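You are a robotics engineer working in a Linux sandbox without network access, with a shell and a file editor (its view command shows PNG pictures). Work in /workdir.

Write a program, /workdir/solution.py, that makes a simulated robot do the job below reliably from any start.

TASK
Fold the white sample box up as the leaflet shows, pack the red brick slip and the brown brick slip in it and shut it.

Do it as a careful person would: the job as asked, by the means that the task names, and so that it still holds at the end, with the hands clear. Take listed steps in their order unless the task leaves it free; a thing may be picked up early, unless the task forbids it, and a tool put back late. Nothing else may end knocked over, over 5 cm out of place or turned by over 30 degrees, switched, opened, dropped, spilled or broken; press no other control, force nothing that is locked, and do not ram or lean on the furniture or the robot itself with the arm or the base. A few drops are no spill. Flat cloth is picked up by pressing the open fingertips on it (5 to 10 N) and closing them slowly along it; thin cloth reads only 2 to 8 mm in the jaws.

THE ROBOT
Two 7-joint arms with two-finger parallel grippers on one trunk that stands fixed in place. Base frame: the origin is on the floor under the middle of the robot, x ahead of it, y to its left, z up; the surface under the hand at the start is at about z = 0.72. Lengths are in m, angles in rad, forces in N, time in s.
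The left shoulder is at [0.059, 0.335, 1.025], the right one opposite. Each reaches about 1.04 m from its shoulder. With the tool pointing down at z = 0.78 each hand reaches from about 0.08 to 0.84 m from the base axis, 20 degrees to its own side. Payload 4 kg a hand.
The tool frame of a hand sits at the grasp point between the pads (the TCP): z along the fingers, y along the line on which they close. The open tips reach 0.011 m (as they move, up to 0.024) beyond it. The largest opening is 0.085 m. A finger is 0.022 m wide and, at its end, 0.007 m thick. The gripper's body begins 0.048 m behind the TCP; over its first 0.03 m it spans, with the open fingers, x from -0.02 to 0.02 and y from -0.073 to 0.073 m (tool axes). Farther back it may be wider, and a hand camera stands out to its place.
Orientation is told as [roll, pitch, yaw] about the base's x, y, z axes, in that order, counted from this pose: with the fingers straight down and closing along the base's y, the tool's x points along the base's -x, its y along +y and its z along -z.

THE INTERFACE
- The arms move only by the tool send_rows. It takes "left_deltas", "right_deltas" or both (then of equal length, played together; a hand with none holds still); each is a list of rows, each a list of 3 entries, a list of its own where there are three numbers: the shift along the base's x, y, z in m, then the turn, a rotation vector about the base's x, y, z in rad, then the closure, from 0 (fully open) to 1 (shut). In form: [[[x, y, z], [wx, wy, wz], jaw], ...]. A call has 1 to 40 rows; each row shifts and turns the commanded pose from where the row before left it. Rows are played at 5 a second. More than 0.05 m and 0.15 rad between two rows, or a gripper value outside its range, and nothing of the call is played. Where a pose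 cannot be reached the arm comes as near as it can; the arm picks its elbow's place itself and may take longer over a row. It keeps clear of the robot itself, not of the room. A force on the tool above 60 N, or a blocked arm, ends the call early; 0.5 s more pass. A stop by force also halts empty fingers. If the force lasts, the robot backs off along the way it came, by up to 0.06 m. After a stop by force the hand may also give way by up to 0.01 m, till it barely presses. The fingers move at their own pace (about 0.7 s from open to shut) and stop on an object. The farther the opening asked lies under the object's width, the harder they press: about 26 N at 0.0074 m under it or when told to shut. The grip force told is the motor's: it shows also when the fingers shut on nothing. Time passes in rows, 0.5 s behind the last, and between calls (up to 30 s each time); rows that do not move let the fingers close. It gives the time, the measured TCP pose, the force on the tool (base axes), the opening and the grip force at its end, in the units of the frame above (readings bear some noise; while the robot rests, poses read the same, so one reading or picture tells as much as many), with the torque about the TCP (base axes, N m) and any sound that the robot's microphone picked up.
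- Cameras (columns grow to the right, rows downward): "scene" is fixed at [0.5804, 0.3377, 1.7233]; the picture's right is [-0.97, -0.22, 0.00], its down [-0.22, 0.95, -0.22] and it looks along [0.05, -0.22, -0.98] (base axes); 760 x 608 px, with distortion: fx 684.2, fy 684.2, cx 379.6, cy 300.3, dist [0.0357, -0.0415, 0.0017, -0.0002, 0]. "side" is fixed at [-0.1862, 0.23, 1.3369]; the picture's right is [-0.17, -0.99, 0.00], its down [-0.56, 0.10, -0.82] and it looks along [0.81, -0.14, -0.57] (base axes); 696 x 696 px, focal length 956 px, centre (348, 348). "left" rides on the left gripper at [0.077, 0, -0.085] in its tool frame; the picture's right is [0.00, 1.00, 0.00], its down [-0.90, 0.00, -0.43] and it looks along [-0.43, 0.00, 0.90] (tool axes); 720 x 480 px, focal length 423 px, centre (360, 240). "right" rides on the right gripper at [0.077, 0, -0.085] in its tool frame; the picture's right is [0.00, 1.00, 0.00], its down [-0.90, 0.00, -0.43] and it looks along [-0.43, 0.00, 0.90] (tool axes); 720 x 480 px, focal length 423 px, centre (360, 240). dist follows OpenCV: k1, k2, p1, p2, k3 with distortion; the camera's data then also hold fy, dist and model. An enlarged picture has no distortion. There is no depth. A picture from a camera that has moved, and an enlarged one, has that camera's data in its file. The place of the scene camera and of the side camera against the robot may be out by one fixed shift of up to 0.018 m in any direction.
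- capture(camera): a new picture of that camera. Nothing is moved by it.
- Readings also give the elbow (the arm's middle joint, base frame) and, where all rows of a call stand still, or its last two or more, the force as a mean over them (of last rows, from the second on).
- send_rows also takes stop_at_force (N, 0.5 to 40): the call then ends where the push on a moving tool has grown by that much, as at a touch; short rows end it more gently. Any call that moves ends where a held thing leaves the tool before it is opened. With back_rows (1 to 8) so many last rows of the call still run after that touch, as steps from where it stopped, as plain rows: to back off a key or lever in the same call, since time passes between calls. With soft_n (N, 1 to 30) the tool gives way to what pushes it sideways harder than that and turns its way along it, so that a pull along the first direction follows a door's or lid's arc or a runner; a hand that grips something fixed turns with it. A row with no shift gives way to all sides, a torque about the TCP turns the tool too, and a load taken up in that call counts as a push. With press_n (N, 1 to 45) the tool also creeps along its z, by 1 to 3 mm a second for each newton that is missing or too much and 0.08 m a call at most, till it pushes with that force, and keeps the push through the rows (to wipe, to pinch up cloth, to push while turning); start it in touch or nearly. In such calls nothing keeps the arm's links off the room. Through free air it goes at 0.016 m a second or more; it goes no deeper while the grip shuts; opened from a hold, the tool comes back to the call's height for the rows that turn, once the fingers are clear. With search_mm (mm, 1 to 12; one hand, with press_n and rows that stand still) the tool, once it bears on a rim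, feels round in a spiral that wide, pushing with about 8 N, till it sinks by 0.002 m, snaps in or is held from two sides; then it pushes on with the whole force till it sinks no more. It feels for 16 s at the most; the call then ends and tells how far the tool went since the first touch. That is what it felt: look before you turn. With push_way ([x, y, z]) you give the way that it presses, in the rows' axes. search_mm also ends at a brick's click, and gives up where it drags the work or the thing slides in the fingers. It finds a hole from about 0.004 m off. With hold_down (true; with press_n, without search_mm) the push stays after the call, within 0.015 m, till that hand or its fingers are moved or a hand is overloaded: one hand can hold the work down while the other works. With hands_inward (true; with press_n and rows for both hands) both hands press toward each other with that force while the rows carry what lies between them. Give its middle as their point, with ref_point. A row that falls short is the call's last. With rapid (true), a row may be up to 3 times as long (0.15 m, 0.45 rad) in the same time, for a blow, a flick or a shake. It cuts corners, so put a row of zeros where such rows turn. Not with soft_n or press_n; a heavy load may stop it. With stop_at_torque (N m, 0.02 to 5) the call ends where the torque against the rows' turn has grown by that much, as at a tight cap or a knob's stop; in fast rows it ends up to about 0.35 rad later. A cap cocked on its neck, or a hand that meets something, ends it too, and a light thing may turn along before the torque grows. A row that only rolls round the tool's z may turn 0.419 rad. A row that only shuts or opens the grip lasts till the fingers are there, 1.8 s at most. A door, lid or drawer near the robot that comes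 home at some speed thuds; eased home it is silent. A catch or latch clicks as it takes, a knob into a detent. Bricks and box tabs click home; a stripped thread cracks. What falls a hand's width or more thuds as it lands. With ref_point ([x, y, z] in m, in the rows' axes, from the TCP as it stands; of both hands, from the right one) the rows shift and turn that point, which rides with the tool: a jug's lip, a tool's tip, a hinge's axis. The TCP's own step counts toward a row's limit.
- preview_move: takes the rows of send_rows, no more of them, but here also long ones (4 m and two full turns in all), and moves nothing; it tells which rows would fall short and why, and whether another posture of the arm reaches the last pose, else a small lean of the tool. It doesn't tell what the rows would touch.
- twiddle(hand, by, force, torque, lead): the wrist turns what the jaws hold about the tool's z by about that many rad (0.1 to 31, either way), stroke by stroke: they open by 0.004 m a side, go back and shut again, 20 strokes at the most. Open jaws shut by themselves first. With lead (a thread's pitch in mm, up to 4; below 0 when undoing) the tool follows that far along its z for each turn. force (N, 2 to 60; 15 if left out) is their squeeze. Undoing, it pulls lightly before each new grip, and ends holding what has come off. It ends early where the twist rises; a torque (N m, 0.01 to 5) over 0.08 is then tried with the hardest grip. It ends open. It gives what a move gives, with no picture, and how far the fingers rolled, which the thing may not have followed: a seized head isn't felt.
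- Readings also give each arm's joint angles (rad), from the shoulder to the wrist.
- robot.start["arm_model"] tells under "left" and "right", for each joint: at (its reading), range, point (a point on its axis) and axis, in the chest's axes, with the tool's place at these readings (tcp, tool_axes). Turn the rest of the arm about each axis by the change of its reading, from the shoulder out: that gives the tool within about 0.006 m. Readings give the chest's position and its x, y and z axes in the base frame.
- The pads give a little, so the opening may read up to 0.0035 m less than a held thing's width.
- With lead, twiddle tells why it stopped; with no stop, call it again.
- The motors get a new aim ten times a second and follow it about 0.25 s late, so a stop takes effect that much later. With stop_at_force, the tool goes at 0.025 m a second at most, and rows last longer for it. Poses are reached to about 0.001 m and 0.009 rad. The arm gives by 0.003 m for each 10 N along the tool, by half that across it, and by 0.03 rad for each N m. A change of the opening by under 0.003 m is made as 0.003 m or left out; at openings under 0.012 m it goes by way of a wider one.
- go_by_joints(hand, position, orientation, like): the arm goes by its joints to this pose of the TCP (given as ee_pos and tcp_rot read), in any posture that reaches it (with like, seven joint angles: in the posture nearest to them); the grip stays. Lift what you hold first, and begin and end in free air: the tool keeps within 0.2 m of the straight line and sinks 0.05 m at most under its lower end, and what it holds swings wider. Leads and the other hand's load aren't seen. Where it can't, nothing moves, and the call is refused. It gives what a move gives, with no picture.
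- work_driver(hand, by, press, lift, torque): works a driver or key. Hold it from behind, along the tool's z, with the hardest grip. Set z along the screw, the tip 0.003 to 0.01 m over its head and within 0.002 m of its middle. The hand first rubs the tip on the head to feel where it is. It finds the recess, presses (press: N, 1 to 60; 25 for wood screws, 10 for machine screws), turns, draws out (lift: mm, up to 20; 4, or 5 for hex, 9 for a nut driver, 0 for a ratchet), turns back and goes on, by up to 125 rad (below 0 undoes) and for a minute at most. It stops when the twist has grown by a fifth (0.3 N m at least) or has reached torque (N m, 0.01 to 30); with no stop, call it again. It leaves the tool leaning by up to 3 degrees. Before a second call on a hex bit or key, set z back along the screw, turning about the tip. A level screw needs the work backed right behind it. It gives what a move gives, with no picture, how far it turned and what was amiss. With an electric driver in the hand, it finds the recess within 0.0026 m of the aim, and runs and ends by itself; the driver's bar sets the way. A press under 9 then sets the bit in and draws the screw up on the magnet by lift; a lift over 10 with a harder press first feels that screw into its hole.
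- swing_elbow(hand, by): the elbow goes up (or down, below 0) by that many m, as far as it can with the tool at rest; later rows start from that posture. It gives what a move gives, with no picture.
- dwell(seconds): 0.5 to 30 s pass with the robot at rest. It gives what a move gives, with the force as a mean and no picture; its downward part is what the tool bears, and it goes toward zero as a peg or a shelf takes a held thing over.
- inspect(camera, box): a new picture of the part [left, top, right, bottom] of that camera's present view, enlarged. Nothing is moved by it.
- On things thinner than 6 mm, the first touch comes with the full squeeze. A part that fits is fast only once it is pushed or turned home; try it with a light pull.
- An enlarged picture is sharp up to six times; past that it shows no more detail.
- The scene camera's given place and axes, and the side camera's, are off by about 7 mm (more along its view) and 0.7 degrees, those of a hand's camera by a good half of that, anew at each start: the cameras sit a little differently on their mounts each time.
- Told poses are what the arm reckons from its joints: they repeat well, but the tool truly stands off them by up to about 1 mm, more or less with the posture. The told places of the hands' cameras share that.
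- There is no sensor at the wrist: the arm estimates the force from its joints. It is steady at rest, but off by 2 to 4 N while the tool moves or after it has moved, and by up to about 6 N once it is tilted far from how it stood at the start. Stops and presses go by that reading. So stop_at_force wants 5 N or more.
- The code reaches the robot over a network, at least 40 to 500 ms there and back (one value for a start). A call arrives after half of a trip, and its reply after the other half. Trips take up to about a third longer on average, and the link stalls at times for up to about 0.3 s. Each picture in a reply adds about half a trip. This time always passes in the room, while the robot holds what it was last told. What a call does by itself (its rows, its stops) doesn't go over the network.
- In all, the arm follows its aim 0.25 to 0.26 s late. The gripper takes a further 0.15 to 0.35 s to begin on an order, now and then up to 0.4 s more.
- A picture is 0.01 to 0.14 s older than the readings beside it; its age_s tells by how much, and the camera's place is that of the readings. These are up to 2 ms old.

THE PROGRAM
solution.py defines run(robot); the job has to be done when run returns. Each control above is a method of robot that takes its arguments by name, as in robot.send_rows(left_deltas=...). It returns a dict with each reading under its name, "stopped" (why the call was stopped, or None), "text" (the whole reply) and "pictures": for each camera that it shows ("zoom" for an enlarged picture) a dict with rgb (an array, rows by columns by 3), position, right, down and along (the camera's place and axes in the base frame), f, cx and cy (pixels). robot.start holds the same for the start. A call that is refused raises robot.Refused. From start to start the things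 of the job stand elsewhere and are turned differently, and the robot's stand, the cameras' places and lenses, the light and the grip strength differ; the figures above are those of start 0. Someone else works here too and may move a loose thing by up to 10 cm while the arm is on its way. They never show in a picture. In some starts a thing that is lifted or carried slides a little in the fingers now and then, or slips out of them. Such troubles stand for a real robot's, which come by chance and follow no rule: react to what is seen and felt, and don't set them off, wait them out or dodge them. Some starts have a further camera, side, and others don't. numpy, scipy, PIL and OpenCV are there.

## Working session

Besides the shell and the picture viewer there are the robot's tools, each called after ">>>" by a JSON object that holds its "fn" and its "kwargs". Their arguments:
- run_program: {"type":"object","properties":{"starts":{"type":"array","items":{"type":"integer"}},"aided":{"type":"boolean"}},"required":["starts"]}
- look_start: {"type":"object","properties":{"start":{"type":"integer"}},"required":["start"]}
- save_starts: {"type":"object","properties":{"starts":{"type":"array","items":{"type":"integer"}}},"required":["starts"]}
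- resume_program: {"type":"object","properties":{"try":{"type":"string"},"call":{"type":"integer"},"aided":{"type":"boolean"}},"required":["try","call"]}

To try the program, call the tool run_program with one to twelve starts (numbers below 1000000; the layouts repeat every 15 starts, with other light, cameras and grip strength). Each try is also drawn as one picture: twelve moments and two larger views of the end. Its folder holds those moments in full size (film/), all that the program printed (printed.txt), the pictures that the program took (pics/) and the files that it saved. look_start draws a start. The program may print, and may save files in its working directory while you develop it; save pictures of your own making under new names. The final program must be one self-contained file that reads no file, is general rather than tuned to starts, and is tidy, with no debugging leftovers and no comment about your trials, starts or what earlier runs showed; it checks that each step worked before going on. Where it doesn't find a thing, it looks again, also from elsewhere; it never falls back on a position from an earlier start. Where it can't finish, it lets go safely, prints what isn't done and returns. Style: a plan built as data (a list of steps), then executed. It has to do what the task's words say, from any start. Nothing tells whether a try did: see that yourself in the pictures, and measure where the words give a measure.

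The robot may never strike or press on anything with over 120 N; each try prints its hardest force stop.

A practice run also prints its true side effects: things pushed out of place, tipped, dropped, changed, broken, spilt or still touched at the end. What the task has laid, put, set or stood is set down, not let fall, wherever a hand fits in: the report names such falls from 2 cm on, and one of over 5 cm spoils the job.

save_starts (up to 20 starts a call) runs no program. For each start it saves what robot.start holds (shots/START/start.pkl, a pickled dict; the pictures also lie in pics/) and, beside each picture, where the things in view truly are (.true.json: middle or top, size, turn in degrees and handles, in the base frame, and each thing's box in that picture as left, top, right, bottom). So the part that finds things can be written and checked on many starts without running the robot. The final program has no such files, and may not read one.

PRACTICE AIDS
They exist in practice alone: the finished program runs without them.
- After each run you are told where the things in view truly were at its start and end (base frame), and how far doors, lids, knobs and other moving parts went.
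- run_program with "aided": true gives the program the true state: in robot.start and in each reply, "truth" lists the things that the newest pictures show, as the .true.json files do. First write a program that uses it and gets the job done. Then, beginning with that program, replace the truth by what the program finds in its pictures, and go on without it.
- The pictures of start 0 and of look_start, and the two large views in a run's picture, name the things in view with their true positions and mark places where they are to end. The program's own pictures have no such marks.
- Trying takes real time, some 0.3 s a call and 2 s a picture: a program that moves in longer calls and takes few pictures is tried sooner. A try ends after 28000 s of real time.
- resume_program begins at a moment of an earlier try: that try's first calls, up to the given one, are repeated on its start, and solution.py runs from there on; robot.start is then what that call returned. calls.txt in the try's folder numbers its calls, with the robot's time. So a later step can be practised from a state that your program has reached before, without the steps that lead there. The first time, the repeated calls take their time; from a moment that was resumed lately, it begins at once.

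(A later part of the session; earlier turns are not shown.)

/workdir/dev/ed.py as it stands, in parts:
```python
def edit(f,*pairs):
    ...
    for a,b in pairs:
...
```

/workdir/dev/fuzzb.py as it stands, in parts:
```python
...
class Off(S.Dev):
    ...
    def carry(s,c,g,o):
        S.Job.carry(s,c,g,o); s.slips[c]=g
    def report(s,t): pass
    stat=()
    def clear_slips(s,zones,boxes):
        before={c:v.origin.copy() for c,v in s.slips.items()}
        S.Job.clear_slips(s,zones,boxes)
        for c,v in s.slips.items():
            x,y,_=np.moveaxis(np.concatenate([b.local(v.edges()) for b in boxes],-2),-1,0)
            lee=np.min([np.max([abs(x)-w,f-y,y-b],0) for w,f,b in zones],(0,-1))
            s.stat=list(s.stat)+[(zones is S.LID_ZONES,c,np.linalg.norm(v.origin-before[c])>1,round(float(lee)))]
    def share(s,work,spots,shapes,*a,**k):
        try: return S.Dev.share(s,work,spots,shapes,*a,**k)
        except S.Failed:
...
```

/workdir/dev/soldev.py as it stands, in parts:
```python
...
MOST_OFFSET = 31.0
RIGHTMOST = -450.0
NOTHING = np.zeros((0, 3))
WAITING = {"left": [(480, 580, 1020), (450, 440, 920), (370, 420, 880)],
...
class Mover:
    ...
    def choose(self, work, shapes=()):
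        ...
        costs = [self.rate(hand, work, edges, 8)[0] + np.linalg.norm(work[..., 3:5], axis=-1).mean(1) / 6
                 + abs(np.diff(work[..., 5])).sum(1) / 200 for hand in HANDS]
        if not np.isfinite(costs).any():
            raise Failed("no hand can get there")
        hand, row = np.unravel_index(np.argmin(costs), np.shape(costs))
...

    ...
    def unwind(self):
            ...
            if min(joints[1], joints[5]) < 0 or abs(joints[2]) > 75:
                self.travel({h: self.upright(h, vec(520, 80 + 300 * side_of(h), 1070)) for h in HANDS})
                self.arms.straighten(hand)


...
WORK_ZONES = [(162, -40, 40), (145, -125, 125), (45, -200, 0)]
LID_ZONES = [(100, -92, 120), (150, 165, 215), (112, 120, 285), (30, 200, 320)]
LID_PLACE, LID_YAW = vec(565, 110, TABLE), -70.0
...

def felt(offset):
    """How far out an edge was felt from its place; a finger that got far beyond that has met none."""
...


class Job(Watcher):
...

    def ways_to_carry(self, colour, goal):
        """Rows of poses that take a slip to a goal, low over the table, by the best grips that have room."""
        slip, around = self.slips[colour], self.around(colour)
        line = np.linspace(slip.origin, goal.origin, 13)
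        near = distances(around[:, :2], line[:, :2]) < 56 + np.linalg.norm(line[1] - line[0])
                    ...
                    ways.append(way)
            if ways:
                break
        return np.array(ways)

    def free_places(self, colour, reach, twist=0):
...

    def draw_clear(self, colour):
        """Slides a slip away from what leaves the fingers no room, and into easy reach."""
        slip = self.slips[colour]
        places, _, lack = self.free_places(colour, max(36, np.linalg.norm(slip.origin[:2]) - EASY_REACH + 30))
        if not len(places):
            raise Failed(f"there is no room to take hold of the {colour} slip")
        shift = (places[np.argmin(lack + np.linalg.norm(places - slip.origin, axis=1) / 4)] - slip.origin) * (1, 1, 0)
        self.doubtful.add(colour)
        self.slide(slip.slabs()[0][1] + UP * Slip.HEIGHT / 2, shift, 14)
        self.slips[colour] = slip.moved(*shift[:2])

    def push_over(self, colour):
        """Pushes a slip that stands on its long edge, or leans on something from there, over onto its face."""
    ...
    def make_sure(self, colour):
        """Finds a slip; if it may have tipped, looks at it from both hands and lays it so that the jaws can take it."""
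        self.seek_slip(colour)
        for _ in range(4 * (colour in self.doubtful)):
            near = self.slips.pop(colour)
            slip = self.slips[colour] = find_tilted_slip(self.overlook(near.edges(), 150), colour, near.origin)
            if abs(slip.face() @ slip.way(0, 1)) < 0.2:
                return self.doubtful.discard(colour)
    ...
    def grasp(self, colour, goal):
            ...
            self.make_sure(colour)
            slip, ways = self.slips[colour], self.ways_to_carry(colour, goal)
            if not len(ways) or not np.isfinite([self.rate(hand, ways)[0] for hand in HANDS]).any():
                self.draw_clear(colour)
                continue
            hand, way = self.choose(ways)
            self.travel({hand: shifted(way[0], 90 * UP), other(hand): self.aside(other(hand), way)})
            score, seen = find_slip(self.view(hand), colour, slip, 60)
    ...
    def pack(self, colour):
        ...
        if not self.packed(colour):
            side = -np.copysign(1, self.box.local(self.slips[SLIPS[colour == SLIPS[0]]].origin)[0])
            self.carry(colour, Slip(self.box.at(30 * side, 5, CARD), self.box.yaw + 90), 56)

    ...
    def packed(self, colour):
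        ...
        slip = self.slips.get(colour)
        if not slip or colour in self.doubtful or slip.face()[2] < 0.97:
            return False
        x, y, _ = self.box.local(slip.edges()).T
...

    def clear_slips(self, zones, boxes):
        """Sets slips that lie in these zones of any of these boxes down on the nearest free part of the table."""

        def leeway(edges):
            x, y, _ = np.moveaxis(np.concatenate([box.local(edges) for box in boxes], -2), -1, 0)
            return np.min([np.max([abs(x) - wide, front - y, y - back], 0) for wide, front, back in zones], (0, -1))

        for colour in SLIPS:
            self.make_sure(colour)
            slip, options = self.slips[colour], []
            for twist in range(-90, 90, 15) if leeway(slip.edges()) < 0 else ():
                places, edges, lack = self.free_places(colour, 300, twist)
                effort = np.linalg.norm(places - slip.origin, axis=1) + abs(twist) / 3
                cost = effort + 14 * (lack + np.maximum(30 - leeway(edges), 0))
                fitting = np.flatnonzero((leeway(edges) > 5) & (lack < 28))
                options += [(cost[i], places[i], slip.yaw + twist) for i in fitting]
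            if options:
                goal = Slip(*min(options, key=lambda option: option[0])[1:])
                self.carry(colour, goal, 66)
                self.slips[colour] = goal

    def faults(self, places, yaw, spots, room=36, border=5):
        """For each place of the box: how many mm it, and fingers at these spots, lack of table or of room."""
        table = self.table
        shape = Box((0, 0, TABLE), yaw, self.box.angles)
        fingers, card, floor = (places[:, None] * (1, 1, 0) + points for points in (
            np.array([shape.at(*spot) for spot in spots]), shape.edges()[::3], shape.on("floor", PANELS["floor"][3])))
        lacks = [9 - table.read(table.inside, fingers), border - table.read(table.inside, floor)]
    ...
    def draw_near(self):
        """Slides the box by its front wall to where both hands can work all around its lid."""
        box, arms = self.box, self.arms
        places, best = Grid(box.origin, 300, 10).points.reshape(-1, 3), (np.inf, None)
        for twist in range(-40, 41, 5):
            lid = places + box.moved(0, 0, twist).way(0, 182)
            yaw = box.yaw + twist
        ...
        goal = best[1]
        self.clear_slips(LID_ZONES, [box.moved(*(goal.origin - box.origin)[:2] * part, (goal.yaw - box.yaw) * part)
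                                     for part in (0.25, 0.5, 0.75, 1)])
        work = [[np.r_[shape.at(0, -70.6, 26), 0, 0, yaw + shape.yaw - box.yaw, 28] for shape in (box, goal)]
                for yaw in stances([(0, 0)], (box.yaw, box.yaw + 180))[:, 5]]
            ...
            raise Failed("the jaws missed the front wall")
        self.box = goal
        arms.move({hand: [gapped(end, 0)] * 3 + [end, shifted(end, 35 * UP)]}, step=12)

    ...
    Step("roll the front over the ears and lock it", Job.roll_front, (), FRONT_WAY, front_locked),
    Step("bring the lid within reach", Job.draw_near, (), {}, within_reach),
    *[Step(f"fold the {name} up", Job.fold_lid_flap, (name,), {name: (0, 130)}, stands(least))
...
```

```bash
cd /workdir; for f in core model plan see eyes job steps; do cp dev/$f.py dev/${f}_085.bak; done; python3 - <<'E'
import sys; sys.path.insert(0,'dev')
from ed import *
edit('job.py',
("LID_ZONES = [(100, -92, 120),","LID_ZONES = [(110, -104, 120),"),
('''    def ways_to_carry(self, colour, goal):
        """Rows of poses that take a slip to a goal, low over the table, by the best grips that have room."""
        slip, around = self.slips[colour], self.around(colour)
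''','''    def ways_to_carry(self, slip, goal, around):
        """Rows of poses that take a slip to a goal, low over the table, by the best grips that have room."""
'''),
('''            if ways:
                break
        return np.array(ways)
''','''            if ways and np.isfinite([self.rate(hand, np.array(ways))[0] for hand in HANDS]).any():
                return ways
        return []
'''),
('''            slip, ways = self.slips[colour], self.ways_to_carry(colour, goal)
            if not len(ways) or not np.isfinite([self.rate(hand, ways)[0] for hand in HANDS]).any():
                self.draw_clear(colour)
                continue
            hand, way = self.choose(ways)
''','''            slip = self.slips[colour]
            ways = self.ways_to_carry(slip, goal, self.around(colour))
            if not ways:
                self.draw_clear(colour, goal)
                continue
            hand, way = self.choose(np.array(ways))
'''),
('''            side = -np.copysign(1, self.box.local(self.slips[SLIPS[colour == SLIPS[0]]].origin)[0])
''','''            side = -np.copysign(1, self.box.local(self.slips[other_slip(colour)].origin)[0])
'''),
('''        self.seek_slip(colour)
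        box = self.box
        across =''','''        self.seek_slip(colour)
        if self.packed(other_slip(colour)):
            return
        box = self.box
        across ='''),
('''        if not slip or colour in self.doubtful or slip.face()[2] < 0.97:
''','''        if not slip or colour in self.doubtful or slip.face()[2] < 0.97 or self.box.angles["front wall"] < 60:
'''),
('''def felt(offset):''','''def other_slip(colour):
    return SLIPS[colour == SLIPS[0]]


def felt(offset):'''),
('''        self.clear_slips(LID_ZONES, [box.moved(*(goal.origin - box.origin)[:2] * part, (goal.yaw - box.yaw) * part)
                                     for part in (0.25, 0.5, 0.75, 1)])
''','''        path = [box.moved(*(goal.origin - box.origin)[:2] * i / 4, (goal.yaw - box.yaw) * i / 4) for i in range(1, 5)]
        for colour in self.clear_slips(LID_ZONES, path):
            self.push_aside(colour)
'''),
('''        self.box = goal
        arms.move(''','''        self.box, self.slips = goal, {colour: slip for colour, slip in self.slips.items() if not self.packed(colour)}
        arms.move('''),
('''        """Slides the box by its front wall to where both hands can work all around its lid."""
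''','''        """Slides the box by its front wall to where both hands can work all around its lid.

        A slip that is in the way, and for which the table has no other room, rides along in the box.
        """
'''))
between('job.py','    def draw_clear(self, colour):','    def push_over','''    def draw_clear(self, colour, goal):
        """Slides a slip, past all else, to the nearest place from where a hand can take it to a goal."""
        slip, around = self.slips[colour], self.around(colour)
        in_the_way = around if slip.origin[2] > TABLE + 1 else np.vstack([around, self.box.edges()])
        places, _, lack = self.free_places(colour, 175)
        shifts = (places - slip.origin) * (1, 1, 0)
        for shift in shifts[np.argsort(lack + np.linalg.norm(shifts, axis=1) / 4)[:400:5]]:
            passing = slip.local(in_the_way - np.linspace(0, shift, 12)[:, None])[..., :2]
            room = (abs(passing) - (Slip.LENGTH / 2, Slip.WIDTH / 2)).max(-1).min(-1)
            if room.min() > min(room[0], 5) - 2 and self.ways_to_carry(slip.moved(*shift[:2]), goal, around):
                break
        else:
            raise Failed(f"there is no room to take hold of the {colour} slip")
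        self.doubtful.add(colour)
        self.slide(slip.slabs()[0][1] + UP * Slip.HEIGHT / 2, shift, 14)
        self.slips[colour] = slip.moved(*shift[:2])

''')
between('job.py','    def clear_slips(self','    def faults','''    def clear_slips(self, zones, boxes):
        """Takes slips out of these zones of all these boxes to the nearest free places; names those that find none."""

        def leeway(edges):
            x, y, _ = np.moveaxis(np.concatenate([box.local(edges) for box in boxes], -2), -1, 0)
            return np.min([np.max([abs(x) - wide, front - y, y - back], 0) for wide, front, back in zones], (0, -1))

        left = []
        for colour in SLIPS:
            self.make_sure(colour)
            slip, options = self.slips[colour], []
            if leeway(slip.edges()) >= 0 or self.packed(colour):
                continue
            for twist in range(-90, 90, 15):
                places, edges, lack = self.free_places(colour, 300, twist)
                effort, spare = np.linalg.norm(places - slip.origin, axis=1) + abs(twist) / 3, leeway(edges)
                cost = effort + 14 * (lack + np.maximum(30 - spare, 0))
                options += [(cost[i], places[i], slip.yaw + twist) for i in np.flatnonzero((spare > 5) & (lack < 28))]
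            if options:
                goal = Slip(*min(options, key=lambda option: option[0])[1:])
                self.carry(colour, goal, 66)
                self.slips[colour] = goal
            else:
                left.append(colour)
        return left

''')
edit('eyes.py',('''                 + abs(np.diff(work[..., 5])).sum(1) / 200 for hand in HANDS]
''','''                 + abs(np.diff(work[..., 5])).sum(1) / 200
                 + np.maximum(side_of(hand) * (MIDDLE - work[..., 1]) - 160, 0).max(1) / 40 for hand in HANDS]
'''),
("RIGHTMOST = -450.0\n","MIDDLE, RIGHTMOST = 80.0, -450.0\n"),
("vec(520, 80 + 300 * side_of(h), 1070)","vec(520, MIDDLE + 300 * side_of(h), 1070)"))
p='dev/fuzzb.py'; s=open(p).read()
s=s.replace("        S.Job.clear_slips(s,zones,boxes)\n","        left=S.Job.clear_slips(s,zones,boxes)\n").replace("round(float(lee)))]\n","round(float(lee)))]\n        return left\n")
s=s.replace("    stat=()\n","""    stat=()
    def draw_near(s):
        b=s.box; old=dict(s.slips)
        try: S.Job.draw_near(s)
        finally:
            for c in S.SLIPS:
                if c not in s.slips: v=s.was[c]; s.slips[c]=S.Slip(s.box.at(*b.local(v.origin)),v.yaw+s.box.yaw-b.yaw)
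    def draw_clear(s,c,g): o=s.slips[c].origin; S.Job.draw_clear(s,c,g); out.append('!! drew %s %s'%(c,S.r0((s.slips[c].origin-o)[:2])))
    was={}
""").replace("s.slips[c]=g\n","s.slips[c]=s.was[c]=g\n")
open(p,'w').write(s)
E
sed -i 's/"choose make/"choose make/' dev/steps.py; python3 - <<'E'
import re
p='/workdir/dev/steps.py'; s=open(p).read()
s=s.replace('''Step("bring the lid within reach", Job.draw_near, (), {}, within_reach)''','''Step("bring the lid within reach", Job.draw_near, (), {}, within_reach)''')
open(p,'w').write(s)
E
dev/b.sh e2; cp solution.py dev/soldev.py; export OMP_NUM_THREADS=1;  python3 dev/fuzzb.py "[77,153,229,274,126,147,233,240,130,149]" 2>&1 | cut -c1-200; python3 dev/fuzzb.py "range(15)" 2>&1 | cut -c1-200
```

```text
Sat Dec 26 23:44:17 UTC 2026
77 moves 0 [('b', '-', 36), ('r', 'M', 31)]  
153 moves 1 [('b', '-', 7), ('r', '-', -28)] STUCK 
 153 cpu 8 robot 407 end [576,73,-26]
  leaf box[587,29,-41] [164,147] 15 left 159 slips ['[420,-107]', '[629,-187]']
!! UNEXPECTED Traceback (most recent call last):
  File "/workdir/dev/soldev.py", line 2032, in traced
    try: action(*a)
         ~~~~~~^^^^
  File "/workdir/dev/soldev.py", line 1627, in pack
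    self.carry(colour, Slip(self.box.at(30 * side, 5, CARD), self.box.yaw + 90), 56)
    ~~~~~~~~~~^^^^^^^^^^^^^^^^^^^^^^^^^^^^^^^^^^^^^^^^^^^^^^^^^^^^^^^^^^^^^^^^^^^^^^
  File "/workdir/dev/fuzzb.py", line 13, in carry
    S.Job.carry(s,c,g,o); s.slips[c]=s.was[c]=g
    ~~~~~~~~~~~^^^^^^^^^
  File "/workdir/dev/soldev.py", line 1606, in carry
    hand, (pick, *over, put) = self.grasp(colour, goal)
                               ~~~~~~~~~~^^^^^^^^^^^^^^
  File "/workdir/dev/soldev.py", line 1579, in grasp
    slip = self.slips[colour]
           ~~~~~~~~~~^^^^^^^^
KeyError: 'red'

!! pack the red slip: 'red'
!! UNEXPECTED Traceback (most recent call last):
  File "/workdir/dev/soldev.py", line 2032, in traced
    try: action(*a)
         ~~~~~~^^^^
  File "/workdir/dev/soldev.py", line 1627, in pack
    self.carry(colour, Slip(self.box.at(30 * side, 5, CARD), self.box.yaw + 90), 56)
    ~~~~~~~~~~^^^^^^^^^^^^^^^^^^^^^^^^^^^^^^^^^^^^^^^^^^^^^^^^^^^^^^^^^^^^^^^^^^^^^^
  File "/workdir/dev/fuzzb.py", line 13, in carry
    S.Job.carry(s,c,g,o); s.slips[c]=s.was[c]=g
    ~~~~~~~~~~~^^^^^^^^^
  File "/workdir/dev/soldev.py", line 1606, in carry
    hand, (pick, *over, put) = self.grasp(colour, goal)
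                               ~~~~~~~~~~^^^^^^^^^^^^^^
  File "/workdir/dev/soldev.py", line 1579, in grasp
    slip = self.slips[colour]
           ~~~~~~~~~~^^^^^^^^
KeyError: 'red'

!! pack the red slip: 'red'
!! UNEXPECTED Traceback (most recent call last):
  File "/workdir/dev/soldev.py", line 2032, in traced
    try: action(*a)
         ~~~~~~^^^^
  File "/workdir/dev/soldev.py", line 1627, in pack
    self.carry(colour, Slip(self.box.at(30 * side, 5, CARD), self.box.yaw + 90), 56)
    ~~~~~~~~~~^^^^^^^^^^^^^^^^^^^^^^^^^^^^^^^^^^^^^^^^^^^^^^^^^^^^^^^^^^^^^^^^^^^^^^
  File "/workdir/dev/fuzzb.py", line 13, in carry
    S.Job.carry(s,c,g,o); s.slips[c]=s.was[c]=g
    ~~~~~~~~~~~^^^^^^^^^
  File "/workdir/dev/soldev.py", line 1606, in carry
    hand, (pick, *over, put) = self.grasp(colour, goal)
                               ~~~~~~~~~~^^^^^^^^^^^^^^
  File "/workdir/dev/soldev.py", line 1579, in grasp
    slip = self.slips[colour]
           ~~~~~~~~~~^^^^^^^^
KeyError: 'red'

!! pack the red slip: 'red'
!! not done pack the red slip
!! UNEXPECTED Traceback (most recent call last):
  File "/workdir/dev/soldev.py", line 2032, in traced
    try: action(*a)
         ~~~~~~^^^^
  File "/workdir/dev/soldev.py", line 1631, in push_aside
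    self.pack(colour)
    ~~~~~~~~~^^^^^^^^
  File "/workdir/dev/soldev.py", line 1627, in pack
    self.carry(colour, Slip(self.box.at(30 * side, 5, CARD), self.box.yaw + 90), 56)
    ~~~~~~~~~~^^^^^^^^^^^^^^^^^^^^^^^^^^^^^^^^^^^^^^^^^^^^^^^^^^^^^^^^^^^^^^^^^^^^^^
  File "/workdir/dev/fuzzb.py", line 13, in carry
    S.Job.carry(s,c,g,o); s.slips[c]=s.was[c]=g
    ~~~~~~~~~~~^^^^^^^^^
  File "/workdir/dev/soldev.py", line 1606, in carry
    hand, (pick, *over, put) = self.grasp(colour, goal)
                               ~~~~~~~~~~^^^^^^^^^^^^^^
  File "/workdir/dev/soldev.py", line 1579, in grasp
    slip = self.slips[colour]
           ~~~~~~~~~~^^^^^^^^
KeyError: 'red'

!! push the red slip aside: 'red'
!! UNEXPECTED Traceback (most recent call last):
  File "/workdir/dev/soldev.py", line 2032, in traced
    try: action(*a)
         ~~~~~~^^^^
  File "/workdir/dev/soldev.py", line 1631, in push_aside
    self.pack(colour)
    ~~~~~~~~~^^^^^^^^
  File "/workdir/dev/soldev.py", line 1627, in pack
    self.carry(colour, Slip(self.box.at(30 * side, 5, CARD), self.box.yaw + 90), 56)
    ~~~~~~~~~~^^^^^^^^^^^^^^^^^^^^^^^^^^^^^^^^^^^^^^^^^^^^^^^^^^^^^^^^^^^^^^^^^^^^^^
  File "/workdir/dev/fuzzb.py", line 13, in carry
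    S.Job.carry(s,c,g,o); s.slips[c]=s.was[c]=g
    ~~~~~~~~~~~^^^^^^^^^
  File "/workdir/dev/soldev.py", line 1606, in carry
    hand, (pick, *over, put) = self.grasp(colour, goal)
                               ~~~~~~~~~~^^^^^^^^^^^^^^
  File "/workdir/dev/soldev.py", line 1579, in grasp
    slip = self.slips[colour]
           ~~~~~~~~~~^^^^^^^^
KeyError: 'red'

!! push the red slip aside: 'red'
!! UNEXPECTED Traceback (most recent call last):
  File "/workdir/dev/soldev.py", line 2032, in traced
    try: action(*a)
         ~~~~~~^^^^
  File "/workdir/dev/soldev.py", line 1631, in push_aside
    self.pack(colour)
    ~~~~~~~~~^^^^^^^^
  File "/workdir/dev/soldev.py", line 1627, in pack
    self.carry(colour, Slip(self.box.at(30 * side, 5, CARD), self.box.yaw + 90), 56)
    ~~~~~~~~~~^^^^^^^^^^^^^^^^^^^^^^^^^^^^^^^^^^^^^^^^^^^^^^^^^^^^^^^^^^^^^^^^^^^^^^
  File "/workdir/dev/fuzzb.py", line 13, in carry
    S.Job.carry(s,c,g,o); s.slips[c]=s.was[c]=g
    ~~~~~~~~~~~^^^^^^^^^
  File "/workdir/dev/soldev.py", line 1606, in carry
    hand, (pick, *over, put) = self.grasp(colour, goal)
                               ~~~~~~~~~~^^^^^^^^^^^^^^
  File "/workdir/dev/soldev.py", line 1579, in grasp
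    slip = self.slips[colour]
           ~~~~~~~~~~^^^^^^^^
KeyError: 'red'

!! push the red slip aside: 'red'
!! not done push the red slip aside
!! UNEXPECTED Traceback (most recent call last):
  File "/workdir/dev/soldev.py", line 2032, in traced
    try: action(*a)
         ~~~~~~^^^^
  File "/workdir/dev/soldev.py", line 1626, in pack
    side = -np.copysign(1, self.box.local(self.slips[other_slip(colour)].origin)[0])
                                          ~~~~~~~~~~^^^^^^^^^^^^^^^^^^^^
KeyError: 'red'

!! pack the brown slip: 'red'
!! UNEXPECTED Traceback (most recent call last):
  File "/workdir/dev/soldev.py", line 2032, in traced
    try: action(*a)
         ~~~~~~^^^^
  File "/workdir/dev/soldev.py", line 1626, in pack
    side = -np.copysign(1, self.box.local(self.slips[other_slip(colour)].origin)[0])
                                          ~~~~~~~~~~^^^^^^^^^^^^^^^^^^^^
KeyError: 'red'

!! pack the brown slip: 'red'
!! UNEXPECTED Traceback (most recent call last):
  File "/workdir/dev/soldev.py", line 2032, in traced
    try: action(*a)
         ~~~~~~^^^^
  File "/workdir/dev/soldev.py", line 1626, in pack
    side = -np.copysign(1, self.box.local(self.slips[other_slip(colour)].origin)[0])
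                                          ~~~~~~~~~~^^^^^^^^^^^^^^^^^^^^
KeyError: 'red'

!! pack the brown slip: 'red'
!! not done pack the brown slip
!! UNEXPECTED Traceback (most recent call last):
  File "/workdir/dev/soldev.py", line 2032, in traced
    try: action(*a)
         ~~~~~~^^^^
  File "/workdir/dev/soldev.py", line 1627, in pack
    self.carry(colour, Slip(self.box.at(30 * side, 5, CARD), self.box.yaw + 90), 56)
    ~~~~~~~~~~^^^^^^^^^^^^^^^^^^^^^^^^^^^^^^^^^^^^^^^^^^^^^^^^^^^^^^^^^^^^^^^^^^^^^^
  File "/workdir/dev/fuzzb.py", line 13, in carry
    S.Job.carry(s,c,g,o); s.slips[c]=s.was[c]=g
    ~~~~~~~~~~~^^^^^^^^^
  File "/workdir/dev/soldev.py", line 1606, in carry
    hand, (pick, *over, put) = self.grasp(colour, goal)
                               ~~~~~~~~~~^^^^^^^^^^^^^^
  File "/workdir/dev/soldev.py", line 1579, in grasp
    slip = self.slips[colour]
           ~~~~~~~~~~^^^^^^^^
KeyError: 'red'

!! leave the red slip in the box: 'red'
!! UNEXPECTED Traceback (most recent call last):
  File "/workdir/dev/soldev.py", line 2032, in traced
    try: action(*a)
         ~~~~~~^^^^
  File "/workdir/dev/soldev.py", line 1627, in pack
    self.carry(colour, Slip(self.box.at(30 * side, 5, CARD), self.box.yaw + 90), 56)
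    ~~~~~~~~~~^^^^^^^^^^^^^^^^^^^^^^^^^^^^^^^^^^^^^^^^^^^^^^^^^^^^^^^^^^^^^^^^^^^^^^
  File "/workdir/dev/fuzzb.py", line 13, in carry
    S.Job.carry(s,c,g,o); s.slips[c]=s.was[c]=g
    ~~~~~~~~~~~^^^^^^^^^
  File "/workdir/dev/soldev.py", line 1606, in carry
    hand, (pick, *over, put) = self.grasp(colour, goal)
                               ~~~~~~~~~~^^^^^^^^^^^^^^
  File "/workdir/dev/soldev.py", line 1579, in grasp
    slip = self.slips[colour]
           ~~~~~~~~~~^^^^^^^^
KeyError: 'red'

!! leave the red slip in the box: 'red'
!! UNEXPECTED Traceback (most recent call last):
  File "/workdir/dev/soldev.py", line 2032, in traced
    try: action(*a)
         ~~~~~~^^^^
  File "/workdir/dev/soldev.py", line 1627, in pack
    self.carry(colour, Slip(self.box.at(30 * side, 5, CARD), self.box.yaw + 90), 56)
    ~~~~~~~~~~^^^^^^^^^^^^^^^^^^^^^^^^^^^^^^^^^^^^^^^^^^^^^^^^^^^^^^^^^^^^^^^^^^^^^^
  File "/workdir/dev/fuzzb.py", line 13, in carry
    S.Job.carry(s,c,g,o); s.slips[c]=s.was[c]=g
    ~~~~~~~~~~~^^^^^^^^^
  File "/workdir/dev/soldev.py", line 1606, in carry
    hand, (pick, *over, put) = self.grasp(colour, goal)
                               ~~~~~~~~~~^^^^^^^^^^^^^^
  File "/workdir/dev/soldev.py", line 1579, in grasp
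    slip = self.slips[colour]
           ~~~~~~~~~~^^^^^^^^
KeyError: 'red'

!! leave the red slip in the box: 'red'
!! not done leave the red slip in the box
229 moves 3 [('r', '-', -35), ('b', 'M', 23)] STUCK 
 229 cpu 9 robot 479 end [613,48,-31]
  leaf box[622,11,-36] [151,195] 4 left 153 slips ['[487,-140]', '[651,-197]']
!! fold the right back ear in: the hands find no room
!! UNEXPECTED Traceback (most recent call last):
  File "/workdir/dev/soldev.py", line 2032, in traced
    try: action(*a)
         ~~~~~~^^^^
  File "/workdir/dev/soldev.py", line 1627, in pack
    self.carry(colour, Slip(self.box.at(30 * side, 5, CARD), self.box.yaw + 90), 56)
    ~~~~~~~~~~^^^^^^^^^^^^^^^^^^^^^^^^^^^^^^^^^^^^^^^^^^^^^^^^^^^^^^^^^^^^^^^^^^^^^^
  File "/workdir/dev/fuzzb.py", line 13, in carry
    S.Job.carry(s,c,g,o); s.slips[c]=s.was[c]=g
    ~~~~~~~~~~~^^^^^^^^^
  File "/workdir/dev/soldev.py", line 1606, in carry
    hand, (pick, *over, put) = self.grasp(colour, goal)
                               ~~~~~~~~~~^^^^^^^^^^^^^^
  File "/workdir/dev/soldev.py", line 1579, in grasp
    slip = self.slips[colour]
           ~~~~~~~~~~^^^^^^^^
KeyError: 'red'

!! pack the red slip: 'red'
!! UNEXPECTED Traceback (most recent call last):
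  File "/workdir/dev/soldev.py", line 2032, in traced
    try: action(*a)
         ~~~~~~^^^^
  File "/workdir/dev/soldev.py", line 1627, in pack
    self.carry(colour, Slip(self.box.at(30 * side, 5, CARD), self.box.yaw + 90), 56)
    ~~~~~~~~~~^^^^^^^^^^^^^^^^^^^^^^^^^^^^^^^^^^^^^^^^^^^^^^^^^^^^^^^^^^^^^^^^^^^^^^
  File "/workdir/dev/fuzzb.py", line 13, in carry
    S.Job.carry(s,c,g,o); s.slips[c]=s.was[c]=g
    ~~~~~~~~~~~^^^^^^^^^
  File "/workdir/dev/soldev.py", line 1606, in carry
    hand, (pick, *over, put) = self.grasp(colour, goal)
                               ~~~~~~~~~~^^^^^^^^^^^^^^
  File "/workdir/dev/soldev.py", line 1579, in grasp
    slip = self.slips[colour]
           ~~~~~~~~~~^^^^^^^^
KeyError: 'red'

!! pack the red slip: 'red'
!! UNEXPECTED Traceback (most recent call last):
  File "/workdir/dev/soldev.py", line 2032, in traced
    try: action(*a)
         ~~~~~~^^^^
  File "/workdir/dev/soldev.py", line 1627, in pack
    self.carry(colour, Slip(self.box.at(30 * side, 5, CARD), self.box.yaw + 90), 56)
    ~~~~~~~~~~^^^^^^^^^^^^^^^^^^^^^^^^^^^^^^^^^^^^^^^^^^^^^^^^^^^^^^^^^^^^^^^^^^^^^^
  File "/workdir/dev/fuzzb.py", line 13, in carry
    S.Job.carry(s,c,g,o); s.slips[c]=s.was[c]=g
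    ~~~~~~~~~~~^^^^^^^^^
  File "/workdir/dev/soldev.py", line 1606, in carry
    hand, (pick, *over, put) = self.grasp(colour, goal)
                               ~~~~~~~~~~^^^^^^^^^^^^^^
  File "/workdir/dev/soldev.py", line 1579, in grasp
    slip = self.slips[colour]
           ~~~~~~~~~~^^^^^^^^
KeyError: 'red'

!! pack the red slip: 'red'
!! not done pack the red slip
!! UNEXPECTED Traceback (most recent call last):
  File "/workdir/dev/soldev.py", line 2032, in traced
    try: action(*a)
         ~~~~~~^^^^
  File "/workdir/dev/soldev.py", line 1631, in push_aside
    self.pack(colour)
    ~~~~~~~~~^^^^^^^^
  File "/workdir/dev/soldev.py", line 1627, in pack
    self.carry(colour, Slip(self.box.at(30 * side, 5, CARD), self.box.yaw + 90), 56)
    ~~~~~~~~~~^^^^^^^^^^^^^^^^^^^^^^^^^^^^^^^^^^^^^^^^^^^^^^^^^^^^^^^^^^^^^^^^^^^^^^
  File "/workdir/dev/fuzzb.py", line 13, in carry
    S.Job.carry(s,c,g,o); s.slips[c]=s.was[c]=g
    ~~~~~~~~~~~^^^^^^^^^
  File "/workdir/dev/soldev.py", line 1606, in carry
    hand, (pick, *over, put) = self.grasp(colour, goal)
                               ~~~~~~~~~~^^^^^^^^^^^^^^
  File "/workdir/dev/soldev.py", line 1579, in grasp
    slip = self.slips[colour]
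           ~~~~~~~~~~^^^^^^^^
KeyError: 'red'

!! push the red slip aside: 'red'
!! UNEXPECTED Traceback (most recent call last):
  File "/workdir/dev/soldev.py", line 2032, in traced
    try: action(*a)
         ~~~~~~^^^^
  File "/workdir/dev/soldev.py", line 1631, in push_aside
    self.pack(colour)
    ~~~~~~~~~^^^^^^^^
  File "/workdir/dev/soldev.py", line 1627, in pack
    self.carry(colour, Slip(self.box.at(30 * side, 5, CARD), self.box.yaw + 90), 56)
    ~~~~~~~~~~^^^^^^^^^^^^^^^^^^^^^^^^^^^^^^^^^^^^^^^^^^^^^^^^^^^^^^^^^^^^^^^^^^^^^^
  File "/workdir/dev/fuzzb.py", line 13, in carry
    S.Job.carry(s,c,g,o); s.slips[c]=s.was[c]=g
    ~~~~~~~~~~~^^^^^^^^^
  File "/workdir/dev/soldev.py", line 1606, in carry
    hand, (pick, *over, put) = self.grasp(colour, goal)
                               ~~~~~~~~~~^^^^^^^^^^^^^^
  File "/workdir/dev/soldev.py", line 1579, in grasp
    slip = self.slips[colour]
           ~~~~~~~~~~^^^^^^^^
KeyError: 'red'

!! push the red slip aside: 'red'
!! UNEXPECTED Traceback (most recent call last):
  File "/workdir/dev/soldev.py", line 2032, in traced
    try: action(*a)
         ~~~~~~^^^^
  File "/workdir/dev/soldev.py", line 1631, in push_aside
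    self.pack(colour)
    ~~~~~~~~~^^^^^^^^
  File "/workdir/dev/soldev.py", line 1627, in pack
    self.carry(colour, Slip(self.box.at(30 * side, 5, CARD), self.box.yaw + 90), 56)
    ~~~~~~~~~~^^^^^^^^^^^^^^^^^^^^^^^^^^^^^^^^^^^^^^^^^^^^^^^^^^^^^^^^^^^^^^^^^^^^^^
  File "/workdir/dev/fuzzb.py", line 13, in carry
    S.Job.carry(s,c,g,o); s.slips[c]=s.was[c]=g
    ~~~~~~~~~~~^^^^^^^^^
  File "/workdir/dev/soldev.py", line 1606, in carry
    hand, (pick, *over, put) = self.grasp(colour, goal)
                               ~~~~~~~~~~^^^^^^^^^^^^^^
  File "/workdir/dev/soldev.py", line 1579, in grasp
    slip = self.slips[colour]
           ~~~~~~~~~~^^^^^^^^
KeyError: 'red'

!! push the red slip aside: 'red'
!! not done push the red slip aside
!! UNEXPECTED Traceback (most recent call last):
  File "/workdir/dev/soldev.py", line 2032, in traced
    try: action(*a)
         ~~~~~~^^^^
  File "/workdir/dev/soldev.py", line 1626, in pack
    side = -np.copysign(1, self.box.local(self.slips[other_slip(colour)].origin)[0])
< truncated lines 355-540 >
...~~~~~~~~^^^^^^^^
KeyError: 'red'

!! push the red slip aside: 'red'
!! UNEXPECTED Traceback (most recent call last):
  File "/workdir/dev/soldev.py", line 2032, in traced
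    try: action(*a)
         ~~~~~~^^^^
  File "/workdir/dev/soldev.py", line 1631, in push_aside
    self.pack(colour)
    ~~~~~~~~~^^^^^^^^
  File "/workdir/dev/soldev.py", line 1627, in pack
    self.carry(colour, Slip(self.box.at(30 * side, 5, CARD), self.box.yaw + 90), 56)
    ~~~~~~~~~~^^^^^^^^^^^^^^^^^^^^^^^^^^^^^^^^^^^^^^^^^^^^^^^^^^^^^^^^^^^^^^^^^^^^^^
  File "/workdir/dev/fuzzb.py", line 13, in carry
    S.Job.carry(s,c,g,o); s.slips[c]=s.was[c]=g
    ~~~~~~~~~~~^^^^^^^^^
  File "/workdir/dev/soldev.py", line 1606, in carry
    hand, (pick, *over, put) = self.grasp(colour, goal)
                               ~~~~~~~~~~^^^^^^^^^^^^^^
  File "/workdir/dev/soldev.py", line 1579, in grasp
    slip = self.slips[colour]
           ~~~~~~~~~~^^^^^^^^
KeyError: 'red'

!! push the red slip aside: 'red'
!! not done push the red slip aside
!! UNEXPECTED Traceback (most recent call last):
  File "/workdir/dev/soldev.py", line 2032, in traced
    try: action(*a)
         ~~~~~~^^^^
  File "/workdir/dev/soldev.py", line 1626, in pack
    side = -np.copysign(1, self.box.local(self.slips[other_slip(colour)].origin)[0])
                                          ~~~~~~~~~~^^^^^^^^^^^^^^^^^^^^
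KeyError: 'red'

!! pack the brown slip: 'red'
!! UNEXPECTED Traceback (most recent call last):
  File "/workdir/dev/soldev.py", line 2032, in traced
    try: action(*a)
         ~~~~~~^^^^
  File "/workdir/dev/soldev.py", line 1626, in pack
    side = -np.copysign(1, self.box.local(self.slips[other_slip(colour)].origin)[0])
                                          ~~~~~~~~~~^^^^^^^^^^^^^^^^^^^^
KeyError: 'red'

!! pack the brown slip: 'red'
!! UNEXPECTED Traceback (most recent call last):
  File "/workdir/dev/soldev.py", line 2032, in traced
    try: action(*a)
         ~~~~~~^^^^
  File "/workdir/dev/soldev.py", line 1626, in pack
    side = -np.copysign(1, self.box.local(self.slips[other_slip(colour)].origin)[0])
                                          ~~~~~~~~~~^^^^^^^^^^^^^^^^^^^^
KeyError: 'red'

!! pack the brown slip: 'red'
!! not done pack the brown slip
!! UNEXPECTED Traceback (most recent call last):
  File "/workdir/dev/soldev.py", line 2032, in traced
    try: action(*a)
         ~~~~~~^^^^
  File "/workdir/dev/soldev.py", line 1627, in pack
    self.carry(colour, Slip(self.box.at(30 * side, 5, CARD), self.box.yaw + 90), 56)
    ~~~~~~~~~~^^^^^^^^^^^^^^^^^^^^^^^^^^^^^^^^^^^^^^^^^^^^^^^^^^^^^^^^^^^^^^^^^^^^^^
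  File "/workdir/dev/fuzzb.py", line 13, in carry
    S.Job.carry(s,c,g,o); s.slips[c]=s.was[c]=g
    ~~~~~~~~~~~^^^^^^^^^
  File "/workdir/dev/soldev.py", line 1606, in carry
    hand, (pick, *over, put) = self.grasp(colour, goal)
                               ~~~~~~~~~~^^^^^^^^^^^^^^
  File "/workdir/dev/soldev.py", line 1579, in grasp
    slip = self.slips[colour]
           ~~~~~~~~~~^^^^^^^^
KeyError: 'red'

!! leave the red slip in the box: 'red'
!! UNEXPECTED Traceback (most recent call last):
  File "/workdir/dev/soldev.py", line 2032, in traced
    try: action(*a)
         ~~~~~~^^^^
  File "/workdir/dev/soldev.py", line 1627, in pack
    self.carry(colour, Slip(self.box.at(30 * side, 5, CARD), self.box.yaw + 90), 56)
    ~~~~~~~~~~^^^^^^^^^^^^^^^^^^^^^^^^^^^^^^^^^^^^^^^^^^^^^^^^^^^^^^^^^^^^^^^^^^^^^^
  File "/workdir/dev/fuzzb.py", line 13, in carry
    S.Job.carry(s,c,g,o); s.slips[c]=s.was[c]=g
    ~~~~~~~~~~~^^^^^^^^^
  File "/workdir/dev/soldev.py", line 1606, in carry
    hand, (pick, *over, put) = self.grasp(colour, goal)
                               ~~~~~~~~~~^^^^^^^^^^^^^^
  File "/workdir/dev/soldev.py", line 1579, in grasp
    slip = self.slips[colour]
           ~~~~~~~~~~^^^^^^^^
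KeyError: 'red'

!! leave the red slip in the box: 'red'
!! UNEXPECTED Traceback (most recent call last):
  File "/workdir/dev/soldev.py", line 2032, in traced
    try: action(*a)
         ~~~~~~^^^^
  File "/workdir/dev/soldev.py", line 1627, in pack
    self.carry(colour, Slip(self.box.at(30 * side, 5, CARD), self.box.yaw + 90), 56)
    ~~~~~~~~~~^^^^^^^^^^^^^^^^^^^^^^^^^^^^^^^^^^^^^^^^^^^^^^^^^^^^^^^^^^^^^^^^^^^^^^
  File "/workdir/dev/fuzzb.py", line 13, in carry
    S.Job.carry(s,c,g,o); s.slips[c]=s.was[c]=g
    ~~~~~~~~~~~^^^^^^^^^
  File "/workdir/dev/soldev.py", line 1606, in carry
    hand, (pick, *over, put) = self.grasp(colour, goal)
                               ~~~~~~~~~~^^^^^^^^^^^^^^
  File "/workdir/dev/soldev.py", line 1579, in grasp
    slip = self.slips[colour]
           ~~~~~~~~~~^^^^^^^^
KeyError: 'red'

!! leave the red slip in the box: 'red'
!! not done leave the red slip in the box
147 moves 0 [('r', '-', -84), ('b', '-', 4)] STUCK 
 147 cpu 8 robot 402 end [584,79,-25]
  leaf box[609,121,-20] [262,-104] 11 left 134 slips ['[496,-143]', '[633,-193]']
!! UNEXPECTED Traceback (most recent call last):
  File "/workdir/dev/soldev.py", line 2032, in traced
    try: action(*a)
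         ~~~~~~^^^^
  File "/workdir/dev/soldev.py", line 1627, in pack
    self.carry(colour, Slip(self.box.at(30 * side, 5, CARD), self.box.yaw + 90), 56)
    ~~~~~~~~~~^^^^^^^^^^^^^^^^^^^^^^^^^^^^^^^^^^^^^^^^^^^^^^^^^^^^^^^^^^^^^^^^^^^^^^
  File "/workdir/dev/fuzzb.py", line 13, in carry
    S.Job.carry(s,c,g,o); s.slips[c]=s.was[c]=g
    ~~~~~~~~~~~^^^^^^^^^
  File "/workdir/dev/soldev.py", line 1606, in carry
    hand, (pick, *over, put) = self.grasp(colour, goal)
                               ~~~~~~~~~~^^^^^^^^^^^^^^
  File "/workdir/dev/soldev.py", line 1579, in grasp
    slip = self.slips[colour]
           ~~~~~~~~~~^^^^^^^^
KeyError: 'red'

!! pack the red slip: 'red'
!! UNEXPECTED Traceback (most recent call last):
  File "/workdir/dev/soldev.py", line 2032, in traced
    try: action(*a)
         ~~~~~~^^^^
  File "/workdir/dev/soldev.py", line 1627, in pack
    self.carry(colour, Slip(self.box.at(30 * side, 5, CARD), self.box.yaw + 90), 56)
    ~~~~~~~~~~^^^^^^^^^^^^^^^^^^^^^^^^^^^^^^^^^^^^^^^^^^^^^^^^^^^^^^^^^^^^^^^^^^^^^^
  File "/workdir/dev/fuzzb.py", line 13, in carry
    S.Job.carry(s,c,g,o); s.slips[c]=s.was[c]=g
    ~~~~~~~~~~~^^^^^^^^^
  File "/workdir/dev/soldev.py", line 1606, in carry
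    hand, (pick, *over, put) = self.grasp(colour, goal)
                               ~~~~~~~~~~^^^^^^^^^^^^^^
  File "/workdir/dev/soldev.py", line 1579, in grasp
    slip = self.slips[colour]
           ~~~~~~~~~~^^^^^^^^
KeyError: 'red'

!! pack the red slip: 'red'
!! UNEXPECTED Traceback (most recent call last):
  File "/workdir/dev/soldev.py", line 2032, in traced
    try: action(*a)
         ~~~~~~^^^^
  File "/workdir/dev/soldev.py", line 1627, in pack
    self.carry(colour, Slip(self.box.at(30 * side, 5, CARD), self.box.yaw + 90), 56)
    ~~~~~~~~~~^^^^^^^^^^^^^^^^^^^^^^^^^^^^^^^^^^^^^^^^^^^^^^^^^^^^^^^^^^^^^^^^^^^^^^
  File "/workdir/dev/fuzzb.py", line 13, in carry
    S.Job.carry(s,c,g,o); s.slips[c]=s.was[c]=g
    ~~~~~~~~~~~^^^^^^^^^
  File "/workdir/dev/soldev.py", line 1606, in carry
    hand, (pick, *over, put) = self.grasp(colour, goal)
                               ~~~~~~~~~~^^^^^^^^^^^^^^
  File "/workdir/dev/soldev.py", line 1579, in grasp
    slip = self.slips[colour]
           ~~~~~~~~~~^^^^^^^^
KeyError: 'red'

!! pack the red slip: 'red'
!! not done pack the red slip
!! UNEXPECTED Traceback (most recent call last):
  File "/workdir/dev/soldev.py", line 2032, in traced
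    try: action(*a)
         ~~~~~~^^^^
  File "/workdir/dev/soldev.py", line 1631, in push_aside
    self.pack(colour)
    ~~~~~~~~~^^^^^^^^
  File "/workdir/dev/soldev.py", line 1627, in pack
    self.carry(colour, Slip(self.box.at(30 * side, 5, CARD), self.box.yaw + 90), 56)
    ~~~~~~~~~~^^^^^^^^^^^^^^^^^^^^^^^^^^^^^^^^^^^^^^^^^^^^^^^^^^^^^^^^^^^^^^^^^^^^^^
  File "/workdir/dev/fuzzb.py", line 13, in carry
    S.Job.carry(s,c,g,o); s.slips[c]=s.was[c]=g
    ~~~~~~~~~~~^^^^^^^^^
  File "/workdir/dev/soldev.py", line 1606, in carry
    hand, (pick, *over, put) = self.grasp(colour, goal)
                               ~~~~~~~~~~^^^^^^^^^^^^^^
  File "/workdir/dev/soldev.py", line 1579, in grasp
    slip = self.slips[colour]
           ~~~~~~~~~~^^^^^^^^
KeyError: 'red'

!! push the red slip aside: 'red'
!! UNEXPECTED Traceback (most recent call last):
  File "/workdir/dev/soldev.py", line 2032, in traced
    try: action(*a)
         ~~~~~~^^^^
  File "/workdir/dev/soldev.py", line 1631, in push_aside
    self.pack(colour)
    ~~~~~~~~~^^^^^^^^
  File "/workdir/dev/soldev.py", line 1627, in pack
    self.carry(colour, Slip(self.box.at(30 * side, 5, CARD), self.box.yaw + 90), 56)
    ~~~~~~~~~~^^^^^^^^^^^^^^^^^^^^^^^^^^^^^^^^^^^^^^^^^^^^^^^^^^^^^^^^^^^^^^^^^^^^^^
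  File "/workdir/dev/fuzzb.py", line 13, in carry
    S.Job.carry(s,c,g,o); s.slips[c]=s.was[c]=g
    ~~~~~~~~~~~^^^^^^^^^
  File "/workdir/dev/soldev.py", line 1606, in carry
    hand, (pick, *over, put) = self.grasp(colour, goal)
                               ~~~~~~~~~~^^^^^^^^^^^^^^
  File "/workdir/dev/soldev.py", line 1579, in grasp
    slip = self.slips[colour]
           ~~~~~~~~~~^^^^^^^^
KeyError: 'red'

!! push the red slip aside: 'red'
!! UNEXPECTED Traceback (most recent call last):
  File "/workdir/dev/soldev.py", line 2032, in traced
    try: action(*a)
         ~~~~~~^^^^
  File "/workdir/dev/soldev.py", line 1631, in push_aside
    self.pack(colour)
    ~~~~~~~~~^^^^^^^^
  File "/workdir/dev/soldev.py", line 1627, in pack
    self.carry(colour, Slip(self.box.at(30 * side, 5, CARD), self.box.yaw + 90), 56)
    ~~~~~~~~~~^^^^^^^^^^^^^^^^^^^^^^^^^^^^^^^^^^^^^^^^^^^^^^^^^^^^^^^^^^^^^^^^^^^^^^
  File "/workdir/dev/fuzzb.py", line 13, in carry
    S.Job.carry(s,c,g,o); s.slips[c]=s.was[c]=g
    ~~~~~~~~~~~^^^^^^^^^
  File "/workdir/dev/soldev.py", line 1606, in carry
    hand, (pick, *over, put) = self.grasp(colour, goal)
                               ~~~~~~~~~~^^^^^^^^^^^^^^
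  File "/workdir/dev/soldev.py", line 1579, in grasp
    slip = self.slips[colour]
           ~~~~~~~~~~^^^^^^^^
KeyError: 'red'

!! push the red slip aside: 'red'
!! not done push the red slip aside
!! UNEXPECTED Traceback (most recent call last):
  File "/workdir/dev/soldev.py", line 2032, in traced
    try: action(*a)
         ~~~~~~^^^^
  File "/workdir/dev/soldev.py", line 1626, in pack
    side = -np.copysign(1, self.box.local(self.slips[other_slip(colour)].origin)[0])
                                          ~~~~~~~~~~^^^^^^^^^^^^^^^^^^^^
KeyError: 'red'

!! pack the brown slip: 'red'
!! UNEXPECTED Traceback (most recent call last):
  File "/workdir/dev/soldev.py", line 2032, in traced
    try: action(*a)
         ~~~~~~^^^^
  File "/workdir/dev/soldev.py", line 1626, in pack
    side = -np.copysign(1, self.box.local(self.slips[other_slip(colour)].origin)[0])
                                          ~~~~~~~~~~^^^^^^^^^^^^^^^^^^^^
KeyError: 'red'

!! pack the brown slip: 'red'
!! UNEXPECTED Traceback (most recent call last):
  File "/workdir/dev/soldev.py", line 2032, in traced
    try: action(*a)
         ~~~~~~^^^^
  File "/workdir/dev/soldev.py", line 1626, in pack
    side = -np.copysign(1, self.box.local(self.slips[other_slip(colour)].origin)[0])
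                                          ~~~~~~~~~~^^^^^^^^^^^^^^^^^^^^
KeyError: 'red'

!! pack the brown slip: 'red'
!! not done pack the brown slip
!! UNEXPECTED Traceback (most recent call last):
  File "/workdir/dev/soldev.py", line 2032, in traced
    try: action(*a)
         ~~~~~~^^^^
  File "/workdir/dev/soldev.py", line 1627, in pack
    self.carry(colour, Slip(self.box.at(30 * side, 5, CARD), self.box.yaw + 90), 56)
    ~~~~~~~~~~^^^^^^^^^^^^^^^^^^^^^^^^^^^^^^^^^^^^^^^^^^^^^^^^^^^^^^^^^^^^^^^^^^^^^^
  File "/workdir/dev/fuzzb.py", line 13, in carry
    S.Job.carry(s,c,g,o); s.slips[c]=s.was[c]=g
    ~~~~~~~~~~~^^^^^^^^^
  File "/workdir/dev/soldev.py", line 1606, in carry
    hand, (pick, *over, put) = self.grasp(colour, goal)
                               ~~~~~~~~~~^^^^^^^^^^^^^^
  File "/workdir/dev/soldev.py", line 1579, in grasp
    slip = self.slips[colour]
           ~~~~~~~~~~^^^^^^^^
KeyError: 'red'

!! leave the red slip in the box: 'red'
!! UNEXPECTED Traceback (most recent call last):
  File "/workdir/dev/soldev.py", line 2032, in traced
    try: action(*a)
         ~~~~~~^^^^
  File "/workdir/dev/soldev.py", line 1627, in pack
    self.carry(colour, Slip(self.box.at(30 * side, 5, CARD), self.box.yaw + 90), 56)
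    ~~~~~~~~~~^^^^^^^^^^^^^^^^^^^^^^^^^^^^^^^^^^^^^^^^^^^^^^^^^^^^^^^^^^^^^^^^^^^^^^
  File "/workdir/dev/fuzzb.py", line 13, in carry
    S.Job.carry(s,c,g,o); s.slips[c]=s.was[c]=g
    ~~~~~~~~~~~^^^^^^^^^
  File "/workdir/dev/soldev.py", line 1606, in carry
    hand, (pick, *over, put) = self.grasp(colour, goal)
                               ~~~~~~~~~~^^^^^^^^^^^^^^
  File "/workdir/dev/soldev.py", line 1579, in grasp
    slip = self.slips[colour]
           ~~~~~~~~~~^^^^^^^^
KeyError: 'red'

!! leave the red slip in the box: 'red'
!! UNEXPECTED Traceback (most recent call last):
  File "/workdir/dev/soldev.py", line 2032, in traced
    try: action(*a)
         ~~~~~~^^^^
  File "/workdir/dev/soldev.py", line 1627, in pack
    self.carry(colour, Slip(self.box.at(30 * side, 5, CARD), self.box.yaw + 90), 56)
    ~~~~~~~~~~^^^^^^^^^^^^^^^^^^^^^^^^^^^^^^^^^^^^^^^^^^^^^^^^^^^^^^^^^^^^^^^^^^^^^^
  File "/workdir/dev/fuzzb.py", line 13, in carry
    S.Job.carry(s,c,g,o); s.slips[c]=s.was[c]=g
    ~~~~~~~~~~~^^^^^^^^^
  File "/workdir/dev/soldev.py", line 1606, in carry
    hand, (pick, *over, put) = self.grasp(colour, goal)
                               ~~~~~~~~~~^^^^^^^^^^^^^^
  File "/workdir/dev/soldev.py", line 1579, in grasp
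    slip = self.slips[colour]
           ~~~~~~~~~~^^^^^^^^
KeyError: 'red'

!! leave the red slip in the box: 'red'
!! not done leave the red slip in the box
233 moves 1 [('r', 'M', 31), ('b', 'M', 36)]  
240 moves 0 [('b', '-', 14), ('r', 'M', 34)]  
130 moves 0 [('b', '-', 65), ('r', 'M', 26)]  
149 moves 1 [('b', '-', 32), ('r', 'M', 31)]  
0 moves 0 [('r', 'M', 18), ('b', 'M', 32)]  
1 moves 0 [('r', 'M', 32), ('b', 'M', 6)]  
2 moves 0 [('b', '-', 5), ('r', 'M', 106)]  
3 moves 0 [('r', 'M', 105), ('b', 'M', 23)]  
4 moves 1 [('r', 'M', 84), ('b', 'M', 10)]  
5 moves 0 [('b', '-', 90), ('r', 'M', 28)]  
6 moves 0 [('r', 'M', 29), ('b', 'M', 31)]  
7 moves 1 [('b', '-', 31), ('r', 'M', 86)]  
8 moves 1 [('r', 'M', 72), ('b', 'M', 10)]  
 8 cpu 9 robot 447 end [570,111,-38]
  leaf box[598,118,-68] [210,186] 8 left 153 slips ['[415,-9]', '[520,-151]']
  travel room 6 approach; at end: between 20 things [115,251] ease [-13,24]
9 moves 0 [('b', '-', 16), ('r', 'M', 96)]  
10 moves 0 [('b', '-', 59), ('r', 'M', 33)]  
11 moves 1 [('b', '-', 13), ('r', 'M', 29)]  
12 moves 0 [('r', 'M', 38), ('b', 'M', 28)]  
13 moves 1 [('b', '-', 46), ('r', 'M', 32)]  
14 moves 1 [('b', '-', 70), ('r', 'M', 30)]  
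```

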